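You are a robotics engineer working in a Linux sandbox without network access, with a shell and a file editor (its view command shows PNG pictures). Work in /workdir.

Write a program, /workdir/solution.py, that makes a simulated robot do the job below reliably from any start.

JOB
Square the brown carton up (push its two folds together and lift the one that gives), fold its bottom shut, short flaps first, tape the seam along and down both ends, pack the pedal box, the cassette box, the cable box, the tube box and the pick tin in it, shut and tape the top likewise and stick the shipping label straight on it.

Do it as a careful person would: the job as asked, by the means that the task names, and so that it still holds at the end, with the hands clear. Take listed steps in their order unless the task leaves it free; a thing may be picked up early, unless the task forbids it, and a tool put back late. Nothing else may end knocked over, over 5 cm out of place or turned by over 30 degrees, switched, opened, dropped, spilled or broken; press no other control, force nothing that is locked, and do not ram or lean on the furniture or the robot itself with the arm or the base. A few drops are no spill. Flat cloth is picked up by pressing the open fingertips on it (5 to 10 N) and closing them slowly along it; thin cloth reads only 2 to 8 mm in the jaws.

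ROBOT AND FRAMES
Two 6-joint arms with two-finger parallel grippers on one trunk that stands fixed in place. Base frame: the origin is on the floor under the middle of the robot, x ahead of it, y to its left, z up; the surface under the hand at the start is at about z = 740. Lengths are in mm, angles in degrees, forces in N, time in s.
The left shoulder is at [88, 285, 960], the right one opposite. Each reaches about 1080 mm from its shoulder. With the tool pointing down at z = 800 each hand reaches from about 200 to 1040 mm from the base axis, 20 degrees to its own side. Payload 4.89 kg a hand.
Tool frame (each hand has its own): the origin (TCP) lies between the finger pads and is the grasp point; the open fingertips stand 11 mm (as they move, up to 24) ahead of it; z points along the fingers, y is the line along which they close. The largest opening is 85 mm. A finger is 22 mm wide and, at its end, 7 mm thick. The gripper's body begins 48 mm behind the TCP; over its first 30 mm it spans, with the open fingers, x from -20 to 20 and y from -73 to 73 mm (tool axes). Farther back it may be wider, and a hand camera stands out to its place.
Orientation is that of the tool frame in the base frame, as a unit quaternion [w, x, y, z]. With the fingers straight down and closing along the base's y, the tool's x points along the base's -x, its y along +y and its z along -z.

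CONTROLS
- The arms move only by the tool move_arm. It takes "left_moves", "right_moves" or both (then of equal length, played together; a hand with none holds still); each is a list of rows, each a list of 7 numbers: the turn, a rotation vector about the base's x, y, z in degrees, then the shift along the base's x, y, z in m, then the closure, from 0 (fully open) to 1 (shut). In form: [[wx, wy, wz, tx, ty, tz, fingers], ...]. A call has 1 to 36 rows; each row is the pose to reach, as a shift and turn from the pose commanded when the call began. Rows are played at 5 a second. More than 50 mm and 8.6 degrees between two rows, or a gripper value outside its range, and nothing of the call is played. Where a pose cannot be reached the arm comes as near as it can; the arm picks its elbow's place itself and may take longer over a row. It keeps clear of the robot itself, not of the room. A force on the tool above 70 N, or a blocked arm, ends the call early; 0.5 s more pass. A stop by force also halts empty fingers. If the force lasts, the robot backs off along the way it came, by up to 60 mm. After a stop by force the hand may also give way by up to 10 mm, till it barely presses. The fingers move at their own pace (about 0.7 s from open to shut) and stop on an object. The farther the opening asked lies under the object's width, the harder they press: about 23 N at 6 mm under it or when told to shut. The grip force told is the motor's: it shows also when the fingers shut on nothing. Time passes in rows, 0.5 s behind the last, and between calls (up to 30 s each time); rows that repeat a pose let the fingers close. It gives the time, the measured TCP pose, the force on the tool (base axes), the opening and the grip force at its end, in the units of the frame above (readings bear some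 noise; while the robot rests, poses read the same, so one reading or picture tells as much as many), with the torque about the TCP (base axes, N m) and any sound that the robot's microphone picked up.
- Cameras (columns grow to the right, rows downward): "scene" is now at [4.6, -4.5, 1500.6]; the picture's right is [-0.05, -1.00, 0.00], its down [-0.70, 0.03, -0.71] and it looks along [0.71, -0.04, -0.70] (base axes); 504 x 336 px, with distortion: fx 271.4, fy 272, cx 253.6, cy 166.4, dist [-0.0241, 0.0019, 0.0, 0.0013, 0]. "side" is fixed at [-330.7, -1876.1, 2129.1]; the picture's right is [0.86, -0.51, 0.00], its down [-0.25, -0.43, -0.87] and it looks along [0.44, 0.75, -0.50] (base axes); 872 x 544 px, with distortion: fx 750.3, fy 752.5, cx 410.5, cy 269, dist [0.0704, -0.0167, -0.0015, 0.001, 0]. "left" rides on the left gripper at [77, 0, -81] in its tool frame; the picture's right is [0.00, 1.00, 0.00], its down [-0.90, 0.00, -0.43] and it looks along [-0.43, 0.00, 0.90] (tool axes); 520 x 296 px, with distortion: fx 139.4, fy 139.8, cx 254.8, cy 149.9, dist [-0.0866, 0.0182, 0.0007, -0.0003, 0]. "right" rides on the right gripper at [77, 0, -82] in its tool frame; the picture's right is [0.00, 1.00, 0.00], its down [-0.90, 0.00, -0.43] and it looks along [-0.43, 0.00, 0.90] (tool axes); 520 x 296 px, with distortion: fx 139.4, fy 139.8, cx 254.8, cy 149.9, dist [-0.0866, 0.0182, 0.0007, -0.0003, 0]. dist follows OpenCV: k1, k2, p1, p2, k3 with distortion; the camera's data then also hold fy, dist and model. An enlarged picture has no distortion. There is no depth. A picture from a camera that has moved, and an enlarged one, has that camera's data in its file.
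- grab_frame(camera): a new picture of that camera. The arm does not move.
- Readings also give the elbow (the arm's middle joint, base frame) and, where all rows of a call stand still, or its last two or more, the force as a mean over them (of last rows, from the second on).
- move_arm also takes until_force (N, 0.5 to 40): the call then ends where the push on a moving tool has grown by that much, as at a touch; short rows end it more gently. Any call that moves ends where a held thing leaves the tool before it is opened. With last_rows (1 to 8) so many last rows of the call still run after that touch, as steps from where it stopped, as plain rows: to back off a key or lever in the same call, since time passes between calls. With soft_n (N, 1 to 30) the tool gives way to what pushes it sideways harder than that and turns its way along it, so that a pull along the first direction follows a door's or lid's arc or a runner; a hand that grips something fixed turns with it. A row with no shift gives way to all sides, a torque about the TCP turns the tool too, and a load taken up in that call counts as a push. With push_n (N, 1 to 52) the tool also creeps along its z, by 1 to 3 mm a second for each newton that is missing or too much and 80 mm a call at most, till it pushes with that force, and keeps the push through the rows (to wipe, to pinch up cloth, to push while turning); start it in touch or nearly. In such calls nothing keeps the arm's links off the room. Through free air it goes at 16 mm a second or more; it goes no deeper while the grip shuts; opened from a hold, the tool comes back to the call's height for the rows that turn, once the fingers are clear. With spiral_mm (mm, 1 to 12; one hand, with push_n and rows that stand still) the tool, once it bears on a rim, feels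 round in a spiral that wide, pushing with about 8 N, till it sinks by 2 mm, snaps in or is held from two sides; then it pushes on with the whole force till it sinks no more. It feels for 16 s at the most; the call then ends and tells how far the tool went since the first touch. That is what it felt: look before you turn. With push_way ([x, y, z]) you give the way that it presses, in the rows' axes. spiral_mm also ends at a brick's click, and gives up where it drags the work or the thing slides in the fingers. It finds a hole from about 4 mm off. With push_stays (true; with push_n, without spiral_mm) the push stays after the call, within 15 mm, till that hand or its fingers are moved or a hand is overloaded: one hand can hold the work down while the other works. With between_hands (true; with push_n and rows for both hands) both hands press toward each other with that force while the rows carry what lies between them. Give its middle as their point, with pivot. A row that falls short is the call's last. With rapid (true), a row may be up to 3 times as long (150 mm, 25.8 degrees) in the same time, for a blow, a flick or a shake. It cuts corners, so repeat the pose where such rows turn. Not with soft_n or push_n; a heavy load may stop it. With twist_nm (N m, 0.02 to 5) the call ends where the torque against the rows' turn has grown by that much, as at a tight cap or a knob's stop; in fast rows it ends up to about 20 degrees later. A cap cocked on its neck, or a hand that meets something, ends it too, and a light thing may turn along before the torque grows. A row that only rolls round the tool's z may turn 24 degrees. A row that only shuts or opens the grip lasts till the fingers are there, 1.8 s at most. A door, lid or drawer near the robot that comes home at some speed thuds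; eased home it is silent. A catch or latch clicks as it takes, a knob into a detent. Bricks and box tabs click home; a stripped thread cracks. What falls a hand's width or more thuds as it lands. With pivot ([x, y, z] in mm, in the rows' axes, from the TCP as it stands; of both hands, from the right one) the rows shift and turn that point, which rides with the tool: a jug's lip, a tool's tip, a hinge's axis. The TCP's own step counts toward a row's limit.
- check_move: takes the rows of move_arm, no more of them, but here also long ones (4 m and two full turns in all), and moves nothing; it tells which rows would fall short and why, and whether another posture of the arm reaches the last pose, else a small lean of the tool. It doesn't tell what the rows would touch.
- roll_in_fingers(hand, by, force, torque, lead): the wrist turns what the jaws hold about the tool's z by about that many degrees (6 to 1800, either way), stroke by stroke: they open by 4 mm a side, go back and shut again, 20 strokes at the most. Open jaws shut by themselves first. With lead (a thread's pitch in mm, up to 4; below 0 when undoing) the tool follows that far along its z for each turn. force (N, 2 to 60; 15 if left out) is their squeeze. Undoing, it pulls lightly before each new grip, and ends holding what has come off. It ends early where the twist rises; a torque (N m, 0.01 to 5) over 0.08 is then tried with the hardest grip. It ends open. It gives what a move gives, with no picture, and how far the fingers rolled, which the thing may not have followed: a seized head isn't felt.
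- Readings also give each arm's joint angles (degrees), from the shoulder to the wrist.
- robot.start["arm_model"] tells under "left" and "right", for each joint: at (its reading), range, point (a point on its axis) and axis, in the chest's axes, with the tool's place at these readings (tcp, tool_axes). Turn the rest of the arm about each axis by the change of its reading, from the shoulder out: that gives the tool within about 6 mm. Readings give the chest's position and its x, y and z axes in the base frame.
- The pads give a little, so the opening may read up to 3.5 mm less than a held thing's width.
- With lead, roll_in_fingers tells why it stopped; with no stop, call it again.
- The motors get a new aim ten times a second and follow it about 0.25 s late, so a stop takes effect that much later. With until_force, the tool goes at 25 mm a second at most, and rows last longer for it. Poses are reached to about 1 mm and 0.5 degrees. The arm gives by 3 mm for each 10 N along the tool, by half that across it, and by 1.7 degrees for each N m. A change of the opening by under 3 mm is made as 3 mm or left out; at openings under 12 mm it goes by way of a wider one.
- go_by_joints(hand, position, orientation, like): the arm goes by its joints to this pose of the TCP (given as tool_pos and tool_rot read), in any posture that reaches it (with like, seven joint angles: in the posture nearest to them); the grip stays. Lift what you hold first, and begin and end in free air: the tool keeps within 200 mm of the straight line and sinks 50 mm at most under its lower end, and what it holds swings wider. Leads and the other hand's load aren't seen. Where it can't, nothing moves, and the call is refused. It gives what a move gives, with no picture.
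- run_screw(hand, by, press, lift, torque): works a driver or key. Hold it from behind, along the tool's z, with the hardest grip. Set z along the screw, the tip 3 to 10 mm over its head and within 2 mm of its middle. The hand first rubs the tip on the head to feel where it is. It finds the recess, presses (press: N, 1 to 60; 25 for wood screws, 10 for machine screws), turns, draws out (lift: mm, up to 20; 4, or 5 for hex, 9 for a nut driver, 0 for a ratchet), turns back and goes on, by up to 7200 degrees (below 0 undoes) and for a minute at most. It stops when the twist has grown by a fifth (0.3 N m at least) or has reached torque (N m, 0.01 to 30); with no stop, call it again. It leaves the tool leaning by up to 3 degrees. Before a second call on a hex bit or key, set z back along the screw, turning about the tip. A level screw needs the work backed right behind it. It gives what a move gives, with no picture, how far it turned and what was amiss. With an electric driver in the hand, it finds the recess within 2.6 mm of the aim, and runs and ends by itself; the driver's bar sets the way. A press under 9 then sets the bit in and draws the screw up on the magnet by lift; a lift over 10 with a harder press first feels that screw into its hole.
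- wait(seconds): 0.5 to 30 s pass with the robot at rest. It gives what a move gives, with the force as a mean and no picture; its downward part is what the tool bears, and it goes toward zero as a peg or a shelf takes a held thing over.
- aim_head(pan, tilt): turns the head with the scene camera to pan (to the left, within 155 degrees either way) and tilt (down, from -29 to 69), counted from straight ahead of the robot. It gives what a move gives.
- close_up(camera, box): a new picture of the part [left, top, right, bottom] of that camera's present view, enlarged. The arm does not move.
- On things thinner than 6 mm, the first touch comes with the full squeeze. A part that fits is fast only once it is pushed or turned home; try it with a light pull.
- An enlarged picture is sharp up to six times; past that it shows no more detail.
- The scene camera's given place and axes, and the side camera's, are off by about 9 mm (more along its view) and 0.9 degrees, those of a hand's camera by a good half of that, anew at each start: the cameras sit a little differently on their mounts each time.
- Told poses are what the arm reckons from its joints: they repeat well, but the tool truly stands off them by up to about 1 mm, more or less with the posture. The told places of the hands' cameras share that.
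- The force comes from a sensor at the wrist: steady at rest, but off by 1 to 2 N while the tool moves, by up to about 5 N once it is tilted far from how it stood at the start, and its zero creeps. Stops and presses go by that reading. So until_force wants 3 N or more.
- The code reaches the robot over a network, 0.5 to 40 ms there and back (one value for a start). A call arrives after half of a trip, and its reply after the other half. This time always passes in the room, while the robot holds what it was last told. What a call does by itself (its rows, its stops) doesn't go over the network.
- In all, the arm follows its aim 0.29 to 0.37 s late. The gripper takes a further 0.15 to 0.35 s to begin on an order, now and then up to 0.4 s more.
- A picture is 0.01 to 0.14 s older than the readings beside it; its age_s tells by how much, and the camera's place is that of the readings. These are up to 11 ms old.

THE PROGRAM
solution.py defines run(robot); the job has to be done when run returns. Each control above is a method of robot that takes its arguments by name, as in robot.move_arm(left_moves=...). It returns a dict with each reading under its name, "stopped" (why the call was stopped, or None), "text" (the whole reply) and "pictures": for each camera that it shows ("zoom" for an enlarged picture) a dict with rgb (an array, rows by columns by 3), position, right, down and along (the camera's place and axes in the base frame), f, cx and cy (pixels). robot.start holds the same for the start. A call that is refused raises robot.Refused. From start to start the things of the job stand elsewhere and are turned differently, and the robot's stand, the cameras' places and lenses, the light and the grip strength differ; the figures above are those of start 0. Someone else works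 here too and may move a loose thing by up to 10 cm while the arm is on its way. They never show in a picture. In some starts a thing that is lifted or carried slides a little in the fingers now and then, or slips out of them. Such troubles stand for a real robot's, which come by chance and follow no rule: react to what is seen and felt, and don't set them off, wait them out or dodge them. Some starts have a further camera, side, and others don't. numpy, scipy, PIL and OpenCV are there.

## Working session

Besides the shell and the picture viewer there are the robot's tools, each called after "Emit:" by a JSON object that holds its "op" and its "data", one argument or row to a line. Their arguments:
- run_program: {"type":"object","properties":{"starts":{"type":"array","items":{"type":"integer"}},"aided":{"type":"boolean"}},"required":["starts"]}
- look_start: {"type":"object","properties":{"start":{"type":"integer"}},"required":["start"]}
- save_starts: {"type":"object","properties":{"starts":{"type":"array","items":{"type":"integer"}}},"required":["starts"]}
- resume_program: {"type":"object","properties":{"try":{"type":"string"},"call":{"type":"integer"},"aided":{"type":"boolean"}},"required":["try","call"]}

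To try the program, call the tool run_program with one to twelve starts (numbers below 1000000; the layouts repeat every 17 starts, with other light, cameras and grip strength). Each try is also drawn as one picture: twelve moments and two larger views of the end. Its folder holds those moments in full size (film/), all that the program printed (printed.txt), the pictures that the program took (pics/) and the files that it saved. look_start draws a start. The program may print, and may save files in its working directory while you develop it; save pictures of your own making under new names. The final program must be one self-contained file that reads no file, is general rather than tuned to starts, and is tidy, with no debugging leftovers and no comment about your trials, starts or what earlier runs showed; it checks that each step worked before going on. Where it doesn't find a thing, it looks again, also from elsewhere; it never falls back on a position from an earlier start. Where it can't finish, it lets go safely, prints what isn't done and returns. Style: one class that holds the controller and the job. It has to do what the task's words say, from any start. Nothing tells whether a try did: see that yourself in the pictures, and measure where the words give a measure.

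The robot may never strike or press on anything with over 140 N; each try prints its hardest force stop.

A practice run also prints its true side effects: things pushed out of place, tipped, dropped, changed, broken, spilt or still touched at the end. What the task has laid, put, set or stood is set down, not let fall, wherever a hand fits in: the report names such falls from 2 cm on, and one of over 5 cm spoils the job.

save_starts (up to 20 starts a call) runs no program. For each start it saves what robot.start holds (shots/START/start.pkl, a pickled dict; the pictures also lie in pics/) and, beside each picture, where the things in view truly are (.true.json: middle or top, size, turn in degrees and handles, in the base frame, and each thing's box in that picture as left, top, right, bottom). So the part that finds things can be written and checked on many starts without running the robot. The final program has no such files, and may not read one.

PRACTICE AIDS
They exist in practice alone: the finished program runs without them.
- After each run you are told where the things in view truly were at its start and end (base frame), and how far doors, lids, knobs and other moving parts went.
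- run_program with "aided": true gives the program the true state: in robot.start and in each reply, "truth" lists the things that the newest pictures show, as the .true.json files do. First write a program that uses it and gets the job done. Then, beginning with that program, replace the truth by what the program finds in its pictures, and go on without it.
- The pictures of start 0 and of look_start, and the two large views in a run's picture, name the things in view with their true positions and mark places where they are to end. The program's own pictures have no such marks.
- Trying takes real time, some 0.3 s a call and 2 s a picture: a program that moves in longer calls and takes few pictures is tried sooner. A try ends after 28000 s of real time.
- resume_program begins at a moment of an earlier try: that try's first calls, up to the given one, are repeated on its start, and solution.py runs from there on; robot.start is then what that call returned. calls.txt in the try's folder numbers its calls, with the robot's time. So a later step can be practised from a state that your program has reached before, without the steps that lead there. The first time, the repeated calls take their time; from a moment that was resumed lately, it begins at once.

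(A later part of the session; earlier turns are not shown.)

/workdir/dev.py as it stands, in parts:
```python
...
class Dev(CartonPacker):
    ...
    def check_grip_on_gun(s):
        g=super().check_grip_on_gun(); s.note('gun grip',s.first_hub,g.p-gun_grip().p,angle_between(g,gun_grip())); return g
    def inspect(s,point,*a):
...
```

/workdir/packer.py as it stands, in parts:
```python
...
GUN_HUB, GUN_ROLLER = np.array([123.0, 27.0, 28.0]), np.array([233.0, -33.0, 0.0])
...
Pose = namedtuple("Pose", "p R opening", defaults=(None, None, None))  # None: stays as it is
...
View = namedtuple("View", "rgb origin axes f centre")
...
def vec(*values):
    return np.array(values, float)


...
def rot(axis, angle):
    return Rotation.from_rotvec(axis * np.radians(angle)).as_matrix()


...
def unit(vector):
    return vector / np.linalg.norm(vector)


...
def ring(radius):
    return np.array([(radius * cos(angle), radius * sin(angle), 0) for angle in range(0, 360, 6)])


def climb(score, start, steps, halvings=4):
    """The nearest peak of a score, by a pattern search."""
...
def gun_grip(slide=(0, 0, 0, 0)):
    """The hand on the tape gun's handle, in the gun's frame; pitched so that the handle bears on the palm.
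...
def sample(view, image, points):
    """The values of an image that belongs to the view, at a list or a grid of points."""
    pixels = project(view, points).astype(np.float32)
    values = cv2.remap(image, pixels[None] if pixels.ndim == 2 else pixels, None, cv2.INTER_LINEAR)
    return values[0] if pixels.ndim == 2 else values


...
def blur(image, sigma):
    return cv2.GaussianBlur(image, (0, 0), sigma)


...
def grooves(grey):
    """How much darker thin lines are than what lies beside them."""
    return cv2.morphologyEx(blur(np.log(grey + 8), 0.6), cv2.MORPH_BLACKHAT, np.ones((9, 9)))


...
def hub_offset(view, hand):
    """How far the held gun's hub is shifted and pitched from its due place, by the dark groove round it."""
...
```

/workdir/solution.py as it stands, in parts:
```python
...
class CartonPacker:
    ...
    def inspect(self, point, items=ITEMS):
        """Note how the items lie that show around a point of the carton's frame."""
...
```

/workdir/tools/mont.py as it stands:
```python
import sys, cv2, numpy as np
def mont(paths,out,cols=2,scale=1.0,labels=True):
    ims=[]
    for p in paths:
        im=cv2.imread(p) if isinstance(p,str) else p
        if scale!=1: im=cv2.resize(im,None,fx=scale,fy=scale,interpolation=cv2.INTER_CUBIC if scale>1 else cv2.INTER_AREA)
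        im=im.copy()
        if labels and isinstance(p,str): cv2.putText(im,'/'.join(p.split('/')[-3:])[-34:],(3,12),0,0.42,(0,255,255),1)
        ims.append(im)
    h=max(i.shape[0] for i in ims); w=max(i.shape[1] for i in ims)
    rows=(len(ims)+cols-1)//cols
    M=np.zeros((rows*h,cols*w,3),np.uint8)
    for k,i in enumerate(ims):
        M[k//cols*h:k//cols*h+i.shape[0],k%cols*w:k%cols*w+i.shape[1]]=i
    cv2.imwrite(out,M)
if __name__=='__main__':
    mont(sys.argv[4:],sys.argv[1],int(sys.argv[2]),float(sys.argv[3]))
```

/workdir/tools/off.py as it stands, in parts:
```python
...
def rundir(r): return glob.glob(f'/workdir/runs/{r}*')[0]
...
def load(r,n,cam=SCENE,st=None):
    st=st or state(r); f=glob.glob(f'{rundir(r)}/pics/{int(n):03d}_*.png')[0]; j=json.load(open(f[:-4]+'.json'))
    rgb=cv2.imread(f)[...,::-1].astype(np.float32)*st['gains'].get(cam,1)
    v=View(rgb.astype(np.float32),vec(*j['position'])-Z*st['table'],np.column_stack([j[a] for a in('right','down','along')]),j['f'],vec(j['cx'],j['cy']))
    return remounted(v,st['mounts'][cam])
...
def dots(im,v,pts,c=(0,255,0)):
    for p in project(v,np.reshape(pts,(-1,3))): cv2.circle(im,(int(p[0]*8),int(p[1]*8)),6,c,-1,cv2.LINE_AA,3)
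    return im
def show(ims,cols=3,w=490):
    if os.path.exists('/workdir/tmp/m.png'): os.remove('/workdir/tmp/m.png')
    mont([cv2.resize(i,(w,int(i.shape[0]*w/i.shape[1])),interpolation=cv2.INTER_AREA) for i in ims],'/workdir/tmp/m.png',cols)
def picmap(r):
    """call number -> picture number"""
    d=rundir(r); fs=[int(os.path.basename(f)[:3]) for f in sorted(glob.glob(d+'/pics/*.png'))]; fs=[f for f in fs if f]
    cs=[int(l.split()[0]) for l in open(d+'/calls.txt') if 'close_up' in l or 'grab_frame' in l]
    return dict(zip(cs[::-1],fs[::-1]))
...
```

```bash
cd /workdir && grep -n "^class CartonPacker" solution.py && sed -n '/^class CartonPacker/,/def calibrate/p' solution.py
```

```text
910:class CartonPacker:
class CartonPacker:
    """The controller of both arms, and the job. Whatever goes wrong is raised as a RuntimeError."""

    def __init__(self, robot):
        self.robot, self.state, self.heard = robot, robot.start, ""
        self.table = 740.0
        self.aim = {hand: self.pose(hand) for hand in SIDE}
        self.loads, self.hold, self.fallen = {}, None, set()
        self.lenses, self.gains = {}, {}
        self.mounts = {camera: np.zeros(6) for camera in (SCENE, LEFT, RIGHT)}
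        self.boxes = {}  # the items as seen from above, in the carton's frame
        self.places, self.work_spot, self.turning_spot = {}, None, None
        self.gun_home, self.first_hub, self.tape_cut = None, None, False
        self.level, self.height = 0.0, 0.0  # of the standing carton: its walls' middle and their top
        self.sights = {item.name: Sight(lambda view, _, item=item: spot_item(without_tools(view, self.places), item),
                                        300, 0.72, LEFT, 450) for item in ITEMS}
        self.sights.update({
            LABEL: Sight(lambda view, _: spot_block(view, "white", LABEL_SIZE, LABEL_LEVEL), 340, 0.75, RIGHT, -450),
            GUN: Sight(lambda view, _: spot_gun(view, self.places.get(GUN)), 560, 0.6, RIGHT, -300),
            FLAT: Sight(spot_flat_carton, 620, 0.4, RIGHT, 0),
            CARTON: Sight(self.spot_carton, 560, 0.5, RIGHT, 0)})

    # -------------------------------------------------------------------------------------- motion

    def call(self, control, **arguments):
        try:
            reply = getattr(self.robot, control)(**arguments)
        except self.robot.Refused as refusal:
            raise RuntimeError(f"{control} was refused: {refusal}") from refusal
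        if "left_tool_pos" in reply:
            self.state = reply
        self.heard += " ".join(row for row in reply["text"].splitlines() if "heard" in row)
        return reply

    def pose(self, hand):
        w, x, y, z = self.state[hand + "_tool_rot"]
        return Pose(vec(*self.state[hand + "_tool_pos"]) - Z * self.table,
                    Rotation.from_quat([x, y, z, w]).as_matrix(), self.state[hand + "_grip_width"])

    def force(self, hand):
        return vec(*self.state[hand + "_wrist_force"])

    def settle(self, *hands):
        """Count the next moves from where the hands are."""
        for hand in hands:
            self.aim[hand] = self.pose(hand)._replace(opening=self.aim[hand].opening)

    def rows(self, hand, poses):
        p, R, _ = self.aim[hand]
        return [[*rotvec(pose.R @ R.T).tolist(), *((pose.p - p) / 1000).tolist(),
                 float(np.clip(1 - pose.opening / OPEN, 0, 1))] for pose in poses]

    def move(self, left=(), right=(), frame=None, step=45.0, turn=8.0, **guard):
        """Take the hands through their way points, pair by pair. False if a guarded move met something."""
        ways = {hand: [placed(frame, pose) for pose in way] for hand, way in ((LEFT, left), (RIGHT, right)) if way}
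        paths = {hand: [self.aim[hand]] for hand in ways}
        for index in range(max(map(len, ways.values()))):
            legs = {hand: (paths[hand][-1], completed(way[min(index, len(way) - 1)], paths[hand][-1]))
                    for hand, way in ways.items()}
            count = int(np.ceil(max(max(distance(*leg) / step, angle_between(*leg) / turn, 1)
                                    for leg in legs.values()) - 1e-6))
            for hand, leg in legs.items():
                paths[hand] += [between(*leg, (row + 1) / count) for row in range(count)]
        for first in range(1, max(map(len, paths.values())), 36):
            stopped = self.send({hand: path[first:first + 36] for hand, path in paths.items()}, guard)
            self.check_loads(stopped or "")
            if stopped and "left the tool" in stopped:
                # Fingers that only rested on something have come off it.
                row = first + int(re.search(r"row (\d+)", stopped)[1]) - 1
                return self.move(**{hand: path[row:] for hand, path in paths.items()}, step=step, turn=turn, **guard)
            if stopped and guard:
                return False
            if stopped:
                raise RuntimeError(stopped)
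        return True

    def send(self, paths, guard):
        """One call of move_arm; gives why it was stopped, if it was."""
        rows = {hand + "_moves": self.rows(hand, path) for hand, path in paths.items()}
        stopped = self.call("move_arm", **rows, **guard)["stopped"]
        self.aim.update({hand: path[-1] for hand, path in paths.items()})
        if stopped:
            # A stop also relaxes a resting hand that presses on something.
            resting = {hand: self.aim[hand] for hand in SIDE.keys() - paths}
            self.settle(LEFT, RIGHT)
            for hand, aim in resting.items():
                if distance(self.aim[hand], aim) > 3:
                    self.call("move_arm", **{hand + "_moves": self.rows(hand, [aim])})
                    self.aim[hand] = aim
        if any(distance(self.pose(hand), self.aim[hand]) > 15 or angle_between(self.pose(hand), self.aim[hand]) > 6
               for hand in paths):
            self.settle(*paths)
            raise RuntimeError("a pose is out of reach")
        return stopped

    def check_loads(self, stopped):
        for hand in list(self.loads):
            told = "left the tool" in stopped and f"{hand} hand" in stopped
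            if told or self.pose(hand).opening < self.aim[hand].opening + 2:
                self.fallen.add(self.loads[hand].name)
                raise RuntimeError(f"the {self.loads.pop(hand).name} slipped out of the fingers")

    def in_reach(self, hand, way):
        return "every row is in reach" in self.call("check_move", **{hand + "_moves": self.rows(hand, way)})["text"]

    def go(self, hand, *way, **options):
        return self.move(**{hand: way}, **options)

    def off(self, hand, shift):
        """The hand's present aim, shifted."""
        return shifted(self.aim[hand], shift)

    def grip(self, opening, *hands):
        self.move(**{hand: [Pose(opening=opening)] * 4 for hand in hands})

    def let_go(self, hand, opening):
        self.loads.pop(hand, None)
        self.grip(opening, hand)

    def bear(self, hand, direction, force, unloaded, stiffness, travel):
        """Shift the hand along a direction until it pushes with about that force; gives the shift."""
        shift = 0.0
        for _ in range(4):
            missing = force - (unloaded - self.force(hand)) @ direction
            change = np.clip(shift + missing / stiffness, -travel, travel) - shift
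            if abs(missing) < 0.15 * force or abs(change) < 0.3:
                break
            self.go(hand, self.off(hand, direction * change), Pose())
            shift += change
        return shift

    def park(self, *hands):
        """Up, as far as the arms reach, and out of the scene camera's way."""
        with suppress(RuntimeError):
            self.move(**{hand: [self.off(hand, Z * np.clip(TRAVEL - 40 - self.aim[hand].p[2], 0, 80))]
                         for hand in hands})
        ways = {}
        for hand in hands:
            (p, R, _), roll = self.aim[hand], self.state[hand + "_joint angles"][-1]
            unwinding = [Pose(R=R @ rot(Z, -roll / 2))] if abs(roll) > 130 else []
            ways[hand] = [Pose(reachable(hand, p, max(p[2], TRAVEL - 40), R)), *unwinding,
                          Pose(vec(600, 560 * SIDE[hand], TRAVEL + 30), down()), Pose()]
        self.move(**ways)
        self.settle(*hands)

    def put_back(self, hand):
        """Set what the hand carries down where it was taken from."""
        rest = self.loads[hand].rest
        self.go(hand, self.off(hand, Z * np.clip(TRAVEL + 100 - self.aim[hand].p[2], 0, 130)),
                Pose(reachable(hand, rest.p, TRAVEL + 30)), Pose(rest.p + Z * 160, rest.R))
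        self.lower_load(hand)

    def lower_load(self, hand):
        rest = self.loads[hand].rest
        if self.go(hand, Pose(rest.p + Z * 40), step=20, until_force=12):
            self.go(hand, Pose(rest.p - Z * 15), step=5, until_force=4)
        self.let_go(hand, rest.opening)
        self.go(hand, self.off(hand, Z * 100))

    def withdraw(self, hand):
        with suppress(RuntimeError):
            if hand in self.loads:
                self.put_back(hand)
        with suppress(RuntimeError):
            self.park(hand)

    def release(self, *hands):
        """Set down whatever these hands hold, and take them clear."""
        if self.hold:
            apart, self.hold = rot(Z, self.hold.yaw) @ Y, None
            self.move(**{hand: [self.off(hand, -Z * 35)] for hand in SIDE}, step=8, until_force=6)
            self.move(**{hand: [self.off(hand, apart * 30 * SIDE[hand])] for hand in SIDE}, step=6)
        for hand in sorted(hands, key=lambda hand: -self.aim[hand].p[2]):
            if hand not in self.loads:
                self.grip(min(OPEN, self.pose(hand).opening + 16), hand)
            self.withdraw(hand)
            if hand in self.loads:
                self.withdraw(hand)

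    def attempt(self, step, *arguments, tries=3, hands=(LEFT, RIGHT)):
        """Do a step; if it fails, take the hands clear and do it again."""
        for _ in range(tries - 1):
            try:
                return step(*arguments)
            except RuntimeError as trouble:
                print(f"Trying again: {trouble}.")
                self.release(*hands)
        return step(*arguments)

    # ------------------------------------------------------------------------------------- looking

    def view_of(self, picture):
        return View(picture["rgb"].astype(np.float32), vec(*picture["position"]) - Z * self.table,
                    np.column_stack([picture[axis] for axis in ("right", "down", "along")]),
                    picture["f"], vec(picture["cx"], picture["cy"]))

    def look(self, camera, point, span):
        """A close-up about so wide around a point, in balanced colours."""
        if camera != SCENE or camera not in self.lenses:
            self.lenses[camera] = self.view_of(self.call("grab_frame", camera=camera)["pictures"][camera])
        whole = remounted(self.lenses[camera], self.mounts[camera])
        size = vec(*whole.rgb.shape[1::-1])
        half = size / 2 * min(1.0, whole.f * span / max(1.0, (point - whole.origin) @ whole.axes[:, 2]) / size[0])
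        middle = np.clip(project(whole, point), half, size - half)
        box = [round(edge) for edge in (*(middle - half), *(middle + half))]
        view = self.view_of(self.call("close_up", camera=camera, box=box)["pictures"]["zoom"])
        wood = view.rgb[coloured(view.rgb, "wood")]
        if camera not in self.gains and len(wood) > 5000:
            self.gains[camera] = (WOOD / np.median(wood, 0)).astype(np.float32)
        return remounted(view._replace(rgb=view.rgb * self.gains.get(camera, 1)), self.mounts[camera])

    def glance(self, name, camera=SCENE, point=None, width=0):
        """One look for a thing, by default where it was last; its place or None."""
        spot, span, least_fit, _, _ = self.sights[name]
        point = self.places[name].p if point is None else point
        found = spot(self.look(camera, point, max(width, span)), point)
        if found and width > span:
            found = spot(self.look(camera, found.place.p, span), found.place.p)
        return found.place if found and found.fit > least_fit else None

    def find(self, name):
        """Look for a thing where it was last, then all over the table, then with a hand's camera."""
        _, _, _, hand, first = self.sights[name]
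        last = [self.places[name].p] if name in self.places else []
        points = last + search_areas(first)
        looks = [(SCENE, point, 0) for point in last] + [(SCENE, point, 700) for point in points]
        for camera, point, width in looks + [(hand, point, 700) for point in points[:4]]:
            if camera == hand:
                self.park(hand)
                self.go(hand, Pose(reachable(hand, point, TRAVEL + 30), opening=OPEN), Pose())
            place = self.glance(name, camera, point, width)
            if place:
                self.places[name] = place
                return place
        raise RuntimeError(f"the {name} is nowhere to be seen")

    def recheck(self, name):
        """A look past the hands; gives the thing's known place, unless it is seen to have moved."""
        seen = self.glance(name)
        if seen and not same_place(seen, self.places[name]):
            self.places[name] = seen
        return self.places[name]

    def approach(self, name, hover, *hands):
        """Bring hands near a thing that has just been found, anew if it is moved meanwhile; gives its place."""
        for _ in range(4):
            place = self.places[name]
            hover(place)
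            seen = self.glance(name)
            if seen and same_place(seen, place):
                return place
            self.park(*hands)
            if same_place(self.find(name), place):
                hover(self.places[name])
                return self.places[name]
        raise RuntimeError(f"the {name} does not stay in its place")

    def spot_carton(self, view, point):
        """The erected carton, as high as it stands now."""
        near = Place(vec(*point[:2], self.height / 2), self.places[CARTON].yaw)
        size = (2 * HALF_WIDTH, 2 * HALF_LENGTH, self.height)
        found = spot_box(view, near, size, 24, 6)
        if found.fit < 0.75:
            elsewhere = spot_box(view, near, size, 114, 30)
            found = elsewhere if elsewhere.fit > found.fit + 0.1 else found
        return found._replace(place=Place(vec(*found.place.p[:2], 0), found.place.yaw))

    def survey(self):
        """Get the cameras and the table's height right."""
        self.park(LEFT, RIGHT)
        self.call("aim_head", pan=0, tilt=46)
        self.look(SCENE, MIDDLE, 900)
        self.find(GUN)
        self.calibrate()
        if abs(self.feel_table()) > 3:
            self.calibrate()

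    def feel_table(self):
        """Correct the table's height by a light touch beside the flat carton; gives the correction."""
        carton, (room, _, edge) = self.find(FLAT), self.map_table()
        spots = at(carton, outline(FLAT_HALF_WIDTH + 40, FLAT_HALF_LENGTH + 40, 10))
        stretch = np.min([np.linalg.norm(spots - shoulder, axis=1) for shoulder in SHOULDER.values()], 0)
        spots = spots[(spots[:, 0] > edge + 30) & (stretch < 860)]
        spot = spots[np.argmax(np.minimum(room(spots), 90) - np.linalg.norm(spots - MIDDLE, axis=1) / 3)]
        hand = LEFT if spot[1] > 0 else RIGHT
        self.go(hand, tips_at(reachable(hand, spot, 200), down()), tips_at(spot + Z * 60, down()), Pose())
        unloaded = self.force(hand)
        if self.go(hand, tips_at(spot - Z * 40, down()), step=10, until_force=4):
            raise RuntimeError("the table was not felt")
        self.bear(hand, -Z, 5, unloaded, 1.5, 8)
        correction = self.pose(hand).p[2] - tip_reach(SHUT)
        self.park(hand)
        self.table += correction
        self.settle(LEFT, RIGHT)
        self.lenses.clear()
        return correction

    def map_table(self):
        """How far points are from all things but the carton, and from the tall ones; the table's front edge."""
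        gun, label = self.find(GUN), self.find(LABEL)
        discs = [(at(gun, (x, 0, 0)), 14) for x in range(-55, 80, 15)]
        discs += [(at(gun, GUN_HUB), 55), (at(gun, GUN_ROLLER), 20), (label.p, 85)]
        view = self.look(SCENE, MIDDLE, 1100)
        tall = np.any([coloured(view.rgb, colour) for colour in COLOURS], 0)
        return (room_around(view, tall | coloured(view.rgb, "white"), discs), room_around(view, tall, discs),
                front_edge(view))

    def landmarks(self):
        """Printed level patches for each hand's camera, as the scene camera sees them."""
        label = self.find(LABEL)
        return {LEFT: [(shifted(self.find(item.name), Z * item.size[2] / 2), vec(*item.size[:2]) / 2 - 3)
                       for item in ITEMS],
                RIGHT: [(Place(at(label, (x, 0, 0)), label.yaw), vec(30, 40)) for x in (-35, 35)]}

    def calibrate(self):
```

```bash
cd /workdir && cat > tmp/gslide.py <<'E'
"""offline: slide of the gun at each check, for all runs that have the pictures"""
import sys; sys.path.insert(0,'/workdir/tools')
from off import *
import inspect
print(inspect.getsource(hub_offset))
E
python3 tmp/gslide.py; grep -n "^GUN_" solution.py; grep -h "gun grip" runs/09[4-7]*/notes.txt | awk '{$1="";$2="";print}' | sed 's/gun grip//' | awk 'NR%2==1' | head -70
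```

```text
def hub_offset(view, hand):
    """How far the held gun's hub is shifted and pitched from its due place, by the dark groove round it."""
    dark, grip = grooves(view.rgb[..., 0]).clip(0, 0.4), gun_grip()

    def along_groove(image, offset):
        points = GUN_HUB + offset[:3] + ring(35) @ rot(Y, offset[3]).T
        return sample(view, image, hand.p + (points - grip.p) @ grip.R @ hand.R.T)

    soft, sharp = blur(dark, 2.5), blur(dark, 0.8)
    starts = sorted((vec(x, 0, z, 0) for x, z in product(range(-30, 31, 3), range(-45, 25, 3))),
                    key=lambda offset: -along_groove(soft, offset).mean())
    offset, _ = max((climb(lambda trial: along_groove(sharp, trial).mean(), start, (2, 2, 2, 2))
                     for start in starts[:8]), key=lambda result: result[1])
    return offset * (np.mean(along_groove(sharp, offset) > 0.08) > 0.85)

43:GUN_LEVEL = 29.0
44:GUN_HUB, GUN_ROLLER = np.array([123.0, 27.0, 28.0]), np.array([233.0, -33.0, 0.0])
45:GUN_ROLL, GUN_HANDLE = np.array([129.0, 27.0, 0.0]), ((128, 19, 29), (9, 0, 0))
46:GUN_PLATE = np.array([(54, -18, -28), (54, 37, -28), (160, 37, -28), (238, -33, -28), (230, -41, -28)])
   [-0.2 -1.1 1.1 0.1] [0. 0. 0.] 0.00
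   [ 1.8 -0.4 1.4 0. ] [0. 0. 0.] 0.00
   [ 1. -0.5 0.5 0. ] [0. 0. 0.] 0.00
   [ 1.4 0. 3.4 -0.1] [0. 0. 0.] 0.00
   [ 2. -0.6 1.1 0.9] [0. 0. 0.] 0.00
   [ 0. -1.2 2.9 -0.4] [0. 0. 0.] 0.00
   [ 1.5 -0.5 1.2 -0.1] [0. 0. 0.] 0.00
   [ 0.2 -1.5 0. -0.2] [0. 0. 0.] 0.00
   [-0.5 -1.6 0.1 0.2] [0. 0. 0.] 0.00
   [ 0.5 -1.1 2. 0.2] [0. 0. 0.] 0.00
   [ 1.9 -0.2 0.1 0. ] [0. 0. 0.] 0.00
   [ 1. 0. 1.1 -0.2] [0. 0. 0.] 0.00
   [-0.1 -0.5 1. -0.2] [0. 0. 0.] 0.00
   [1.4 0.4 1.9 0.1] [0. 0. 0.] 0.00
   [ 2. -0.5 2. 0.1] [0. 0. 0.] 0.00
   [-0.4 -0.2 1. 0. ] [0. 0. 0.] 0.00
   [0.6 0.4 0.8 0.1] [0. 0. 0.] 0.00
   [ 3.5 -0.5 1. 0. ] [0. 0. 0.] 0.00
   [ 1.9 -0.5 0.2 0.4] [0. 0. 0.] 0.00
   [-0.8 -1. 1.5 -0.2] [0. 0. 0.] 0.00
   [ 0.8 -1.1 2.4 0.1] [0. 0. 0.] 0.00
   [-1. -1.8 2.9 0.4] [0. 0. 0.] 0.00
   [-0.9 -1.8 3. 0.9] [0. 0. 0.] 0.00
   [ 0.8 -0.8 1.2 0.1] [0. 0. 0.] 0.00
   [ 0.6 -1. 1.1 0.4] [0. 0. 0.] 0.00
   [0.9 0.1 1. 0.1] [0. 0. 0.] 0.00
   [ 1.1 -0.2 1. 0. ] [0. 0. 0.] 0.00
   [-1. -2.6 3. -0.1] [0. 0. 0.] 0.00
   [-0.2 -2.2 2.1 0.6] [0. 0. 0.] 0.00
   [ 1. -0.6 0.9 -0.2] [0. 0. 0.] 0.00
   [ 1.5 -0.2 0. -0.4] [0. 0. 0.] 0.00
   [-0.5 -1.8 1.2 -0.4] [0. 0. 0.] 0.00
   [-0.8 -1.2 2.1 0.2] [0. 0. 0.] 0.00
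   [ 0.2 -0.5 2.1 0.2] [0. 0. 0.] 0.00
   [ 1.5 -0.5 2.9 0. ] [0. 0. 0.] 0.00
   [-1.5 -1.9 3. 0.4] [0. 0. 0.] 0.00
   [ 0.1 -1.4 3.2 -0.2] [0. 0. 0.] 0.00
   [ 0.2 -1.9 0.9 1. ] [0. 0. 0.] 0.00
   [-0.4 -1.9 3. 1.2] [0. 0. 0.] 0.00
   [ 0.1 -0.8 2.8 -0.2] [0. 0. 0.] 0.00
   [ 1.1 -1.1 1.9 -0.2] [0. 0. 0.] 0.00
   [ 0.5 -2. 1.8 0.8] [0. 0. 0.] 0.00
   [ 1.2 -1.1 0.9 -0.4] [0. 0. 0.] 0.00
```

```bash
cd /workdir && cat > tmp/gslide.py <<'E'
"""offline: hub offset in the pictures of the held gun"""
import sys; sys.path.insert(0,'/workdir/tools')
from off import *
import inspect
CAM=np.column_stack([vec(0,1,0),unit(vec(-.903,0,-.43)),unit(vec(-.43,0,.903))])
def held(r):
    d=rundir(r); fs=sorted(glob.glob(d+'/pics/*.png')); inv={v:k for k,v in picmap(r).items()}
    for i,f in enumerate(fs):
        if 'zoom' in f and 'right' in fs[i-1]:
            j=json.load(open(f[:-4]+'.json')); w=json.load(open(fs[i-1][:-4]+'.json'))
            A=np.column_stack([w[a] for a in('right','down','along')]); R=A@CAM.T; p=vec(*w['position'])-R@vec(77,0,-82)
            B=np.column_stack([j[a] for a in('right','down','along')])
            dirn=unit(R@vec(50-77,0,40+82))
            if B[:,2]@dirn<0.99: continue
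            v=View(cv2.imread(f)[...,::-1].astype(np.float32),vec(*j['position']),B,j['f'],vec(j['cx'],j['cy']))
            yield inv.get(int(os.path.basename(f)[:3])),v,Pose(p,R)
if __name__=='__main__':
    for r in sys.argv[1:]:
        print(r,*[f'{c}:{o.round(0)}' for c,v,h in held(r) if (o:=hub_offset(v,h)).any()])
E
python3 tmp/gslide.py 099_start8{0,1,2,3,4,5,6,7,8,9}
```

```text
099_start80
099_start81
099_start82
099_start83
099_start84
099_start85
099_start86
099_start87
099_start88
099_start89
```

```bash
cd /workdir && python3 - <<'E'
import sys; sys.path[:0]=['/workdir/tools','/workdir/tmp']
from gslide import *
r='099_start88'; d=rundir(r); pm=picmap(r)
for c in (140,141,143,144):
    f=glob.glob(f'{d}/pics/{pm[c]:03d}_*.json')[0]; print(c,f[-16:],json.load(open(f)))
print(len(list(held(r))))
E
```

```text
140 s/166_right.json {'position': [684.3, -289.1, 882.1], 'right': [-0.1966, -0.9805, -0.0007], 'down': [-0.9056, 0.1818, -0.3831], 'along': [0.3757, -0.0747, -0.9237], 'f': 139.4, 'cx': 254.8, 'cy': 149.9, 'fy': 139.8, 'dist': [-0.0866, 0.0182, 0.0007, -0.0003, 0], 'model': 'radial', 'age_s': 0.037}
141 cs/167_zoom.json {'position': [684.3, -289.0, 882.0], 'right': [-0.1965, -0.9805, -0.0002], 'down': [-0.9056, 0.1816, -0.3834], 'along': [0.3759, -0.0752, -0.9236], 'f': 144.2, 'cx': 253.8, 'cy': 171.4, 'age_s': 0.024}
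143 s/170_right.json {'position': [814.0, -261.1, 1002.4], 'right': [-0.7816, 0.6172, 0.09], 'down': [0.3031, 0.2498, 0.9197], 'along': [0.5451, 0.7461, -0.3824], 'f': 139.4, 'cx': 254.8, 'cy': 149.9, 'fy': 139.8, 'dist': [-0.0866, 0.0182, 0.0007, -0.0003, 0], 'model': 'radial', 'age_s': 0.041}
144 cs/171_zoom.json {'position': [814.0, -261.1, 1002.4], 'right': [-0.7816, 0.6173, 0.0899], 'down': [0.3031, 0.2497, 0.9197], 'along': [0.5452, 0.7461, -0.3823], 'f': 144.8, 'cx': 253.7, 'cy': 171.4, 'age_s': 0.038}
0
```

```bash
cd /workdir && python3 - <<'E'
import re
s=open('/workdir/tmp/gslide.py').read()
s=s.replace("            if B[:,2]@dirn<0.99: continue\n","            if j['f']>150: continue\n")
open('/workdir/tmp/gslide.py','w').write(s)
E
python3 tmp/gslide.py 099_start8{0,1,2,3,4,5,6,7,8,9}; python3 tmp/gslide.py $(cd runs; ls -d 09[2467]_*)
```

```text
099_start80 151:[-8.  0. 11.  1.] 154:[-8.  0. 10.  1.] 179:[-8. -0. 12.  0.] 539:[-9.  0. 12.  0.] 542:[-9.  0. 12.  0.] 571:[-9. -0. 13.  0.]
099_start81 140:[-1. -0.  5.  0.] 209:[-1. -1.  5.  0.] 212:[-1. -0.  5.  0.] 239:[-1. -0.  5.  0.] 475:[-2.  0.  4. -0.] 478:[-2.  0.  4.  0.] 508:[-2. -0.  5.  0.]
099_start82 173:[-2.  1. 14. -1.] 176:[-2.  1. 14. -1.] 204:[-2.  0. 14. -1.] 436:[-1.  1. 14. -0.] 439:[ 0.  1. 13. -1.] 465:[-1.  1. 14. -1.]
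099_start83 143:[ 3. -2.  8.  1.] 146:[ 3. -3.  8.  1.] 173:[ 3. -4.  9. -0.] 392:[ 4. -2.  7.  1.] 395:[ 4. -2.  6.  0.] 422:[ 4. -3.  8. -0.]
099_start84
099_start85
099_start86 143:[ 0. -2. 10. -0.] 146:[ 0. -1. 10. -0.] 172:[ 0. -2. 11. -1.] 404:[-2. -1. 10.  1.] 407:[-1. -1. 10. -0.] 434:[-1. -2. 10. -0.]
099_start87
099_start88
099_start89
092_start51
092_start55
092_start56
092_start57
092_start58 168:[ 3. -4.  5. -0.] 171:[ 2. -4.  5. -0.] 199:[ 3. -4.  5. -1.]
092_start60 384:[-2.  2.  1.  0.]
094_start24
094_start45
094_start46
094_start55
094_start57
094_start58
096_start61 151:[-0. -3.  4.  0.] 154:[ 0. -3.  4. -0.] 183:[ 0. -3.  4. -0.] 421:[-0. -2.  3. -0.] 424:[-0. -2.  3. -0.] 453:[-0. -3.  3. -0.]
096_start62
096_start63 151:[ 2. -2.  4. -1.] 154:[ 2. -2. -0.  2.] 180:[ 3. -2.  0.  0.] 422:[ 0. -2.  4. -0.] 425:[ 1. -2.  3. -1.] 454:[ 0. -3.  5. -1.]
096_start64 140:[-4. -2. 12. -0.] 143:[-4. -3. 12. -0.] 169:[-4. -4. 12. -0.] 476:[-4. -3. 12.  0.] 479:[-4. -4. 12.  0.] 505:[-3. -4. 12. -0.]
096_start65 164:[-10.   3.  21.   0.] 167:[-10.   3.  21.   0.] 197:[-10.   2.  22.  -0.] 439:[-9.  4. 20.  0.] 442:[-9.  3. 20.  0.] 470:[-10.   2.  23.  -1.]
096_start66 156:[ 3. -0.  8.  0.] 159:[ 3. -0.  8.  0.] 186:[ 3. -1.  8. -0.] 410:[ 2. -0.  8.  0.] 413:[ 2.  0.  7. -0.] 440:[ 2. -0.  8. -1.]
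096_start67
096_start69
097_start70 388:[ 2. -2.  3.  1.]
097_start71 142:[-10.   0.   6.   0.] 145:[-10.   0.   7.   0.] 173:[-9. -0.  7. -0.] 406:[-9.  0.  7.  0.] 409:[-10.   0.   7.   0.] 435:[-9. -0.  7.  0.]
097_start72 151:[-0. -1.  4. -0.] 466:[ 1. -1.  2. -0.] 502:[ 1. -2.  3. -0.]
097_start73 129:[-5.  2.  1.  0.] 132:[-4.  2.  0. -1.] 158:[-5.  2.  2.  0.] 373:[-4.  2.  0. -0.] 376:[-4.  2.  0. -0.] 402:[-4.  2.  1. -0.]
097_start74
097_start75
097_start76
097_start77
097_start78
097_start79 139:[-1. -4.  4.  0.] 142:[-0. -4.  4. -0.] 169:[-0. -5.  4. -1.] 402:[-0. -4.  3. -0.] 405:[-1. -4.  4.  0.] 436:[-0. -5.  4. -1.]
```

```bash
cd /workdir && cat > tmp/gs2.py <<'E'
import sys; sys.path[:0]=['/workdir/tools','/workdir/tmp']
from gslide import *
def wide(view,hand):
    dark, grip = grooves(view.rgb[..., 0]).clip(0, 0.4), gun_grip()
    def pts(o): return hand.p+(GUN_HUB+o[:3]+ring(35)@rot(Y,o[3]).T-grip.p)@grip.R@hand.R.T
    def ag(image,o): return sample(view,image,pts(o))
    soft, sharp = blur(dark, 2.5), blur(dark, 0.8)
    starts=sorted((vec(*o) for o in product(range(-30,40,3),range(-9,10,3),range(-60,25,3),(0,))),key=lambda o:-ag(soft,o).mean())
    o,sc=max((climb(lambda t:ag(sharp,t).mean(),s,(2,2,2,2)) for s in starts[:25]),key=lambda r:r[1])
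    return o,sc,np.mean(ag(sharp,o)>.08),pts(o)
if __name__=='__main__':
    ims=[]
    for c,v,h in held('099_start88'):
        if c in (141,144,212,215,243):
            o,sc,share,p=wide(v,h); print(c,o,round(sc,3),share); ims.append(dots(bgr(v),v,p[::4]))
    show(ims,3,490)
E
python3 tmp/gs2.py
```

```text
141 [-5.8 -7.   5.1  0.9] 0.343 1.0
144 [32.5 -6.8 -7.   2.6] 0.309 1.0
212 [-5.8 -6.9  5.1  0.6] 0.341 1.0
215 [-5.8 -6.9  5.   0.4] 0.355 1.0
243 [-5.8 -7.5  6.1  0. ] 0.342 1.0
```

View /workdir/tmp/m.png

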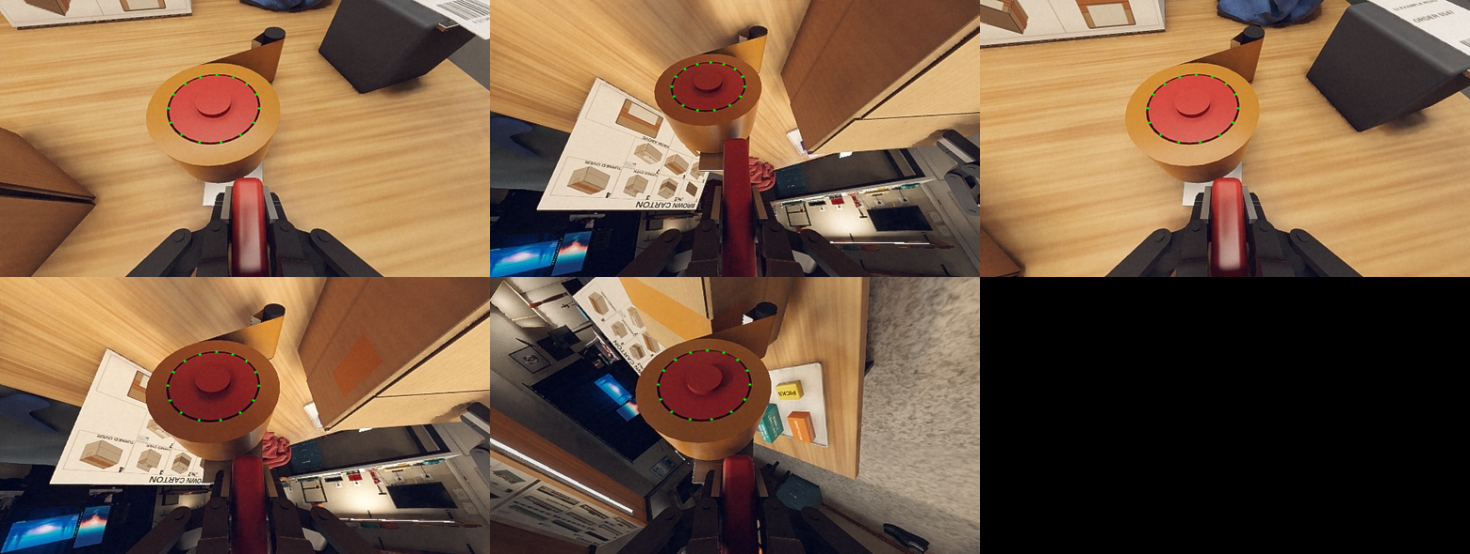

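```bash
cd /workdir; cp solution.py tmp/solution_099.py; for f in runs/09[467]_*/notes.txt; do grep -c snap $f; done | sort | uniq -c; grep -h snap runs/097_start70/notes.txt; grep -h "heard" runs/09[467]_*/printed.txt | sed 's/^\[[0-9]*\] t=[0-9]* //' | sort | uniq -c; cat tools/ed.py; sed -n '/    def on_tray/,$p' solution.py
```

```text
      6 0
     18 2
[162] t=248 heard: snap
[412] t=662 heard: snap
      2 heard: thud
def edit(path,*pairs):
    path='/workdir/'+path; s=open(path).read()
    for a,b in pairs:
        assert s.count(a)==1,(s.count(a),a)
        s=s.replace(a,b)
    open(path,'w').write(s)
def between(path,a,b,new):
    path='/workdir/'+path; s=open(path).read(); i=s.index(a); j=s.index(b,i); open(path,'w').write(s[:i]+new+s[j:])
    def on_tray(self, item, grasp):
        """The hand's pose with an item at its place on the tray."""
        (x, y, _), yaw = self.places[item.name]
        return placed(Place(vec(x, y, TRAY_FLOOR), wrap(yaw, 180)), grasp.grip)

    def lift_item(self, item, grasp, pose):
        """Take an item from just above it, and lift it higher than the flaps."""
        if not self.go(LEFT, pose, step=10, until_force=8):
            raise RuntimeError(f"the fingers do not get round the {item.name}")
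        self.grip(grasp.size[1] - 8, LEFT)
        if abs(self.pose(LEFT).opening - grasp.size[1]) > 5:
            raise RuntimeError(f"the {item.name} is not in the fingers")
        self.loads[LEFT] = Load(item.name, self.on_tray(item, grasp))
        self.go(LEFT, self.off(LEFT, Z * 10), self.off(LEFT, Z * 35), self.off(LEFT, Z * 125),
                Pose(reachable(LEFT, pose.p, OVER_FLAPS + grasp.grip.p[2], pose.R)))
        return grasp

    def pick(self, item):
        """Take an item that stands on the tray."""
        grasp = grasp_on(item.size, item.depth, 16)

        def hover(place):
            pose = self.on_tray(item, grasp)
            self.go(LEFT, pose._replace(p=reachable(LEFT, place.p, 220)), shifted(pose, Z * (item.depth + 60)), Pose())

        self.find(item.name)
        self.approach(item.name, hover, LEFT)
        self.go(LEFT, self.off(LEFT, -Z * 45))
        return self.lift_item(item, grasp, self.on_tray(item, grasp))

    def locate(self, item):
        """Look for a fallen item, in the carton first; gives how it lies, in the carton's frame."""
        carton, last = self.places[CARTON], self.places[item.name].p
        view = without_tools(self.look(SCENE, MIDDLE, 1300), self.places)
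        glimpses = [middle_of(view, patch, 30) for patch in blobs(coloured(view.rgb, item.colour), 3)]
        glimpses.sort(key=lambda point: np.linalg.norm(point - (carton.p + last) / 2))
        self.boxes.pop(item.name, None)
        for point in (carton.p, *glimpses, last, *at(carton, outline(170, 200, 200)[::2])):
            self.inspect((point - carton.p) @ rot(Z, carton.yaw))
            if item.name in self.boxes:
                if not is_inside(self.boxes[item.name].p):
                    self.inspect(self.boxes[item.name].p)
                return self.boxes[item.name]
        raise RuntimeError(f"the {item.name} is nowhere to be seen")

    def retrieve(self, item):
        """Take an item from wherever it has fallen; None if it lies well in the carton, out of the fingers' reach."""
        carton, box = self.places[CARTON], self.locate(item)
        others = [other for other in self.boxes.values() if other is not box]
        room, grasp, pose = best_grasp(box, others, 2 - carton.yaw)
        if room < -1 and is_packed(box):
            self.park(LEFT)
            return None
        del self.boxes[item.name]
        pose = placed(carton, pose)
        self.go(LEFT, pose._replace(p=reachable(LEFT, raised(pose, 230).p, 230, pose.R)),
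                raised(pose, max(140, pose.p[2] + 45)))
        return self.lift_item(item, grasp, pose)

    def stow(self, item, grasp):
        """Lower the held item into the carton until it stands on something, let go and see how it lies."""
        packed = [box for box in self.boxes.values() if is_inside(box.p)]
        room, box, goal = best_slot(grasp, packed)
        if room < -4:
            raise RuntimeError(f"there is no room for the hand with the {item.name}")
        free = max([corners(box)[:, 2].min() + 35, *(corners(other)[:, 2].max() + 20 for other in packed)])
        entry, inside, low = (raised(goal, height + grasp.grip.p[2]) for height in (OVER_FLAPS, max(130, free), free))
        entry, carton = entry._replace(R=grasp.grip.R), self.recheck(CARTON)
        self.go(LEFT, entry, entry, inside, low, frame=carton)
        if self.go(LEFT, raised(goal, goal.p[2] + 25), frame=carton, step=10, until_force=8):
            self.go(LEFT, Pose(goal.p - Z * 12), frame=carton, step=8, until_force=4)
        if self.pose(LEFT).p[2] > goal.p[2] + 28:
            self.go(LEFT, inside, entry, frame=carton)
            raise RuntimeError(f"the {item.name} does not go down into the carton")
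        self.let_go(LEFT, goal.opening)
        self.boxes[item.name] = box
        self.go(LEFT, raised(goal, goal.p[2] + 40), frame=carton, step=10)
        self.go(LEFT, inside, entry, frame=carton)
        self.inspect(np.zeros(3), [item])
        self.park(LEFT)
        if not is_packed(self.boxes[item.name]):
            raise RuntimeError(f"the {item.name} does not lie well in the carton")

    def pack_item(self, item, ways_to_take):
        self.centre_carton()
        grasp = next(ways_to_take)(item)
        if grasp:
            self.stow(item, grasp)

    def pack(self):
        self.attempt(self.splay_near_flap)
        for item in ITEMS:
            self.attempt(self.pack_item, item, iter([self.pick] + 4 * [self.retrieve]), tries=5)

    # ---------------------------------------------------------------------------------- the label

    def take_label(self):
        """Pinch the label where it stands out over the feeder's edge, and lift it off."""
        def pinch(back=0.0, up=0.0):
            return tips_at(vec(-66 - back, 0, 7 + up), pinching(0, 25))._replace(opening=36)

        def hover(place):
            self.go(RIGHT, Pose(reachable(RIGHT, at(place, (-140, 0, 0)), 295), down(place.yaw - 90), 36),
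                    placed(place, pinch(55, 80)), Pose())

        self.centre_carton()
        self.find(LABEL)
        place = self.approach(LABEL, hover, RIGHT)
        if not self.go(RIGHT, pinch(40), pinch(), frame=place, step=10, until_force=6):
            raise RuntimeError("the fingers do not get round the label's end")
        self.grip(SHUT, RIGHT)
        self.go(RIGHT, self.off(RIGHT, rot(Z, place.yaw) @ vec(-17, 0, 170)), step=8)
        self.go(RIGHT, Pose(vec(650, -400, TRAVEL), pinching(50, 45)), Pose(vec(700, -200, TRAVEL), pinching(100, 45)),
                step=25, turn=5)
        if self.glance(LABEL):
            raise RuntimeError("the label is still on its feeder")

    def stick_label(self):
        """Let the label's far end touch, lay the rest down over it, let go and dab it on."""
        self.attempt(self.take_label)
        carton, top, R = self.recheck(CARTON), self.height + 2, pinching(90, 45)

        def laying(y, height, opening=SHUT):
            return tips_at(vec(-36, y, top + height), R)._replace(opening=opening)

        def dabbing(y, height):
            return tips_at(vec(-36, y, top + height), rot(X, -15) @ down(-90))

        self.go(RIGHT, laying(25, 160), frame=carton, step=25, turn=5)
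        self.go(RIGHT, laying(25, 123), *(laying(80 - 136 * cos(angle), 136 * sin(angle)) for angle in (50, 35, 20, 5)),
                frame=carton, step=8)
        self.go(LEFT, dabbing(50, 100), dabbing(50, 15), frame=carton)
        unloaded = self.force(LEFT)
        self.go(LEFT, dabbing(50, -2), frame=carton, step=5)
        depth = -2 - self.bear(LEFT, -Z, 8, unloaded, 2.0, 6)
        self.go(RIGHT, *[laying(-56, 14, 12)] * 4, laying(-90, 18, 12), frame=carton, step=5)
        self.go(RIGHT, self.off(RIGHT, vec(-25, -50, 70)), Pose(vec(700, -300, TRAVEL), pinching(100, 45)))
        self.park(RIGHT)
        for y in (68, 25, 0, -25, -48, -68):
            self.go(LEFT, self.off(LEFT, Z * 14), placed(carton, dabbing(y, 12)))
            self.go(LEFT, dabbing(y, depth), Pose(), frame=carton, step=6)
        self.park(LEFT)
        carton = self.find(CARTON)
        found = spot_block(self.look(SCENE, carton.p + Z * top, 420), "white", LABEL_SIZE, self.height)
        if not found or found.fit < 0.8 or abs(wrap(found.place.yaw - carton.yaw - 90, 180)) > 5:
            raise RuntimeError("the label does not lie flat and straight on the carton")

    # ------------------------------------------------------------------------------------ the job

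    def steps(self):
        return [("look the table over", lambda: self.attempt(self.survey)),
                ("square the carton up", self.square_up),
                ("fold the bottom shut", lambda: self.attempt(self.shut, 0)),
                ("tape the bottom", self.tape),
                ("turn the carton upright", self.turn_upright),
                ("pack the five things", self.pack),
                ("fold the top shut", lambda: self.attempt(self.shut, 40)),
                ("tape the top", self.tape),
                ("stick the label on", self.stick_label)]

    def work(self):
        steps = self.steps()
        for index, (_, step) in enumerate(steps):
            try:
                step()
            except Exception as trouble:
                print(f"Giving up: {trouble}. Not done: {'; '.join(name for name, _ in steps[index:])}.")
                with suppress(RuntimeError):
                    self.release(LEFT, RIGHT)
                return
        print("The carton is packed, taped and labelled.")


def run(robot):
    CartonPacker(robot).work()
```

```bash
cd /workdir && cat > tmp/gs3.py <<'E'
import sys; sys.path[:0]=['/workdir/tools','/workdir/tmp']
from gs2 import *
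from multiprocessing import Pool
def one(r):
    out=[]
    for c,v,h in held(r):
        o,sc,share,p=wide(v,h); out.append((c,o,sc,share))
    return r,out
if __name__=='__main__':
    rs=[os.path.basename(d) for d in sorted(glob.glob('/workdir/runs/0[6-9]*')) if os.path.basename(d)[:3] in ('072','076','092','094','096','097','099')]
    with Pool(6) as P: res=P.map(one,rs)
    pickle.dump(res,open('/workdir/tmp/gs3.pkl','wb'))
    for r,out in res:
        if not out: continue
        good=[x for x in out if x[3]>.85]
        if not good: print(r,'none'); continue
        m=np.median([x[1] for x in good],0)
        print(r,len(out),f'min {min(x[2] for x in good):.2f}',*[f'{c}:{(o-m).round(0)} {sc:.2f}/{sh:.2f}' for c,o,sc,sh in out if sh<=.85 or np.linalg.norm(o-m)>6])
E
nproc; time python3 tmp/gs3.py
```

```text
2
072_start46 4 min 0.35
076_start52 6 min 0.33
076_start53 6 min 0.33
076_start54 6 min 0.32
092_start58 3 min 0.33
092_start60 1 min 0.34
096_start61 6 min 0.31
096_start63 6 min 0.27
096_start64 6 min 0.29
096_start65 6 min 0.30
096_start66 6 min 0.30
097_start70 1 min 0.32
097_start71 6 min 0.32
097_start72 3 min 0.35
097_start73 6 min 0.29
097_start79 6 min 0.34
099_start80 6 min 0.34
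099_start81 7 min 0.29
099_start82 6 min 0.34
099_start83 6 min 0.32
099_start86 6 min 0.32
099_start88 9 min 0.31 144:[ 38.   0. -12.   2.] 0.31/1.00
real	2m13.956s
user	4m21.722s
sys	0m0.200s
```

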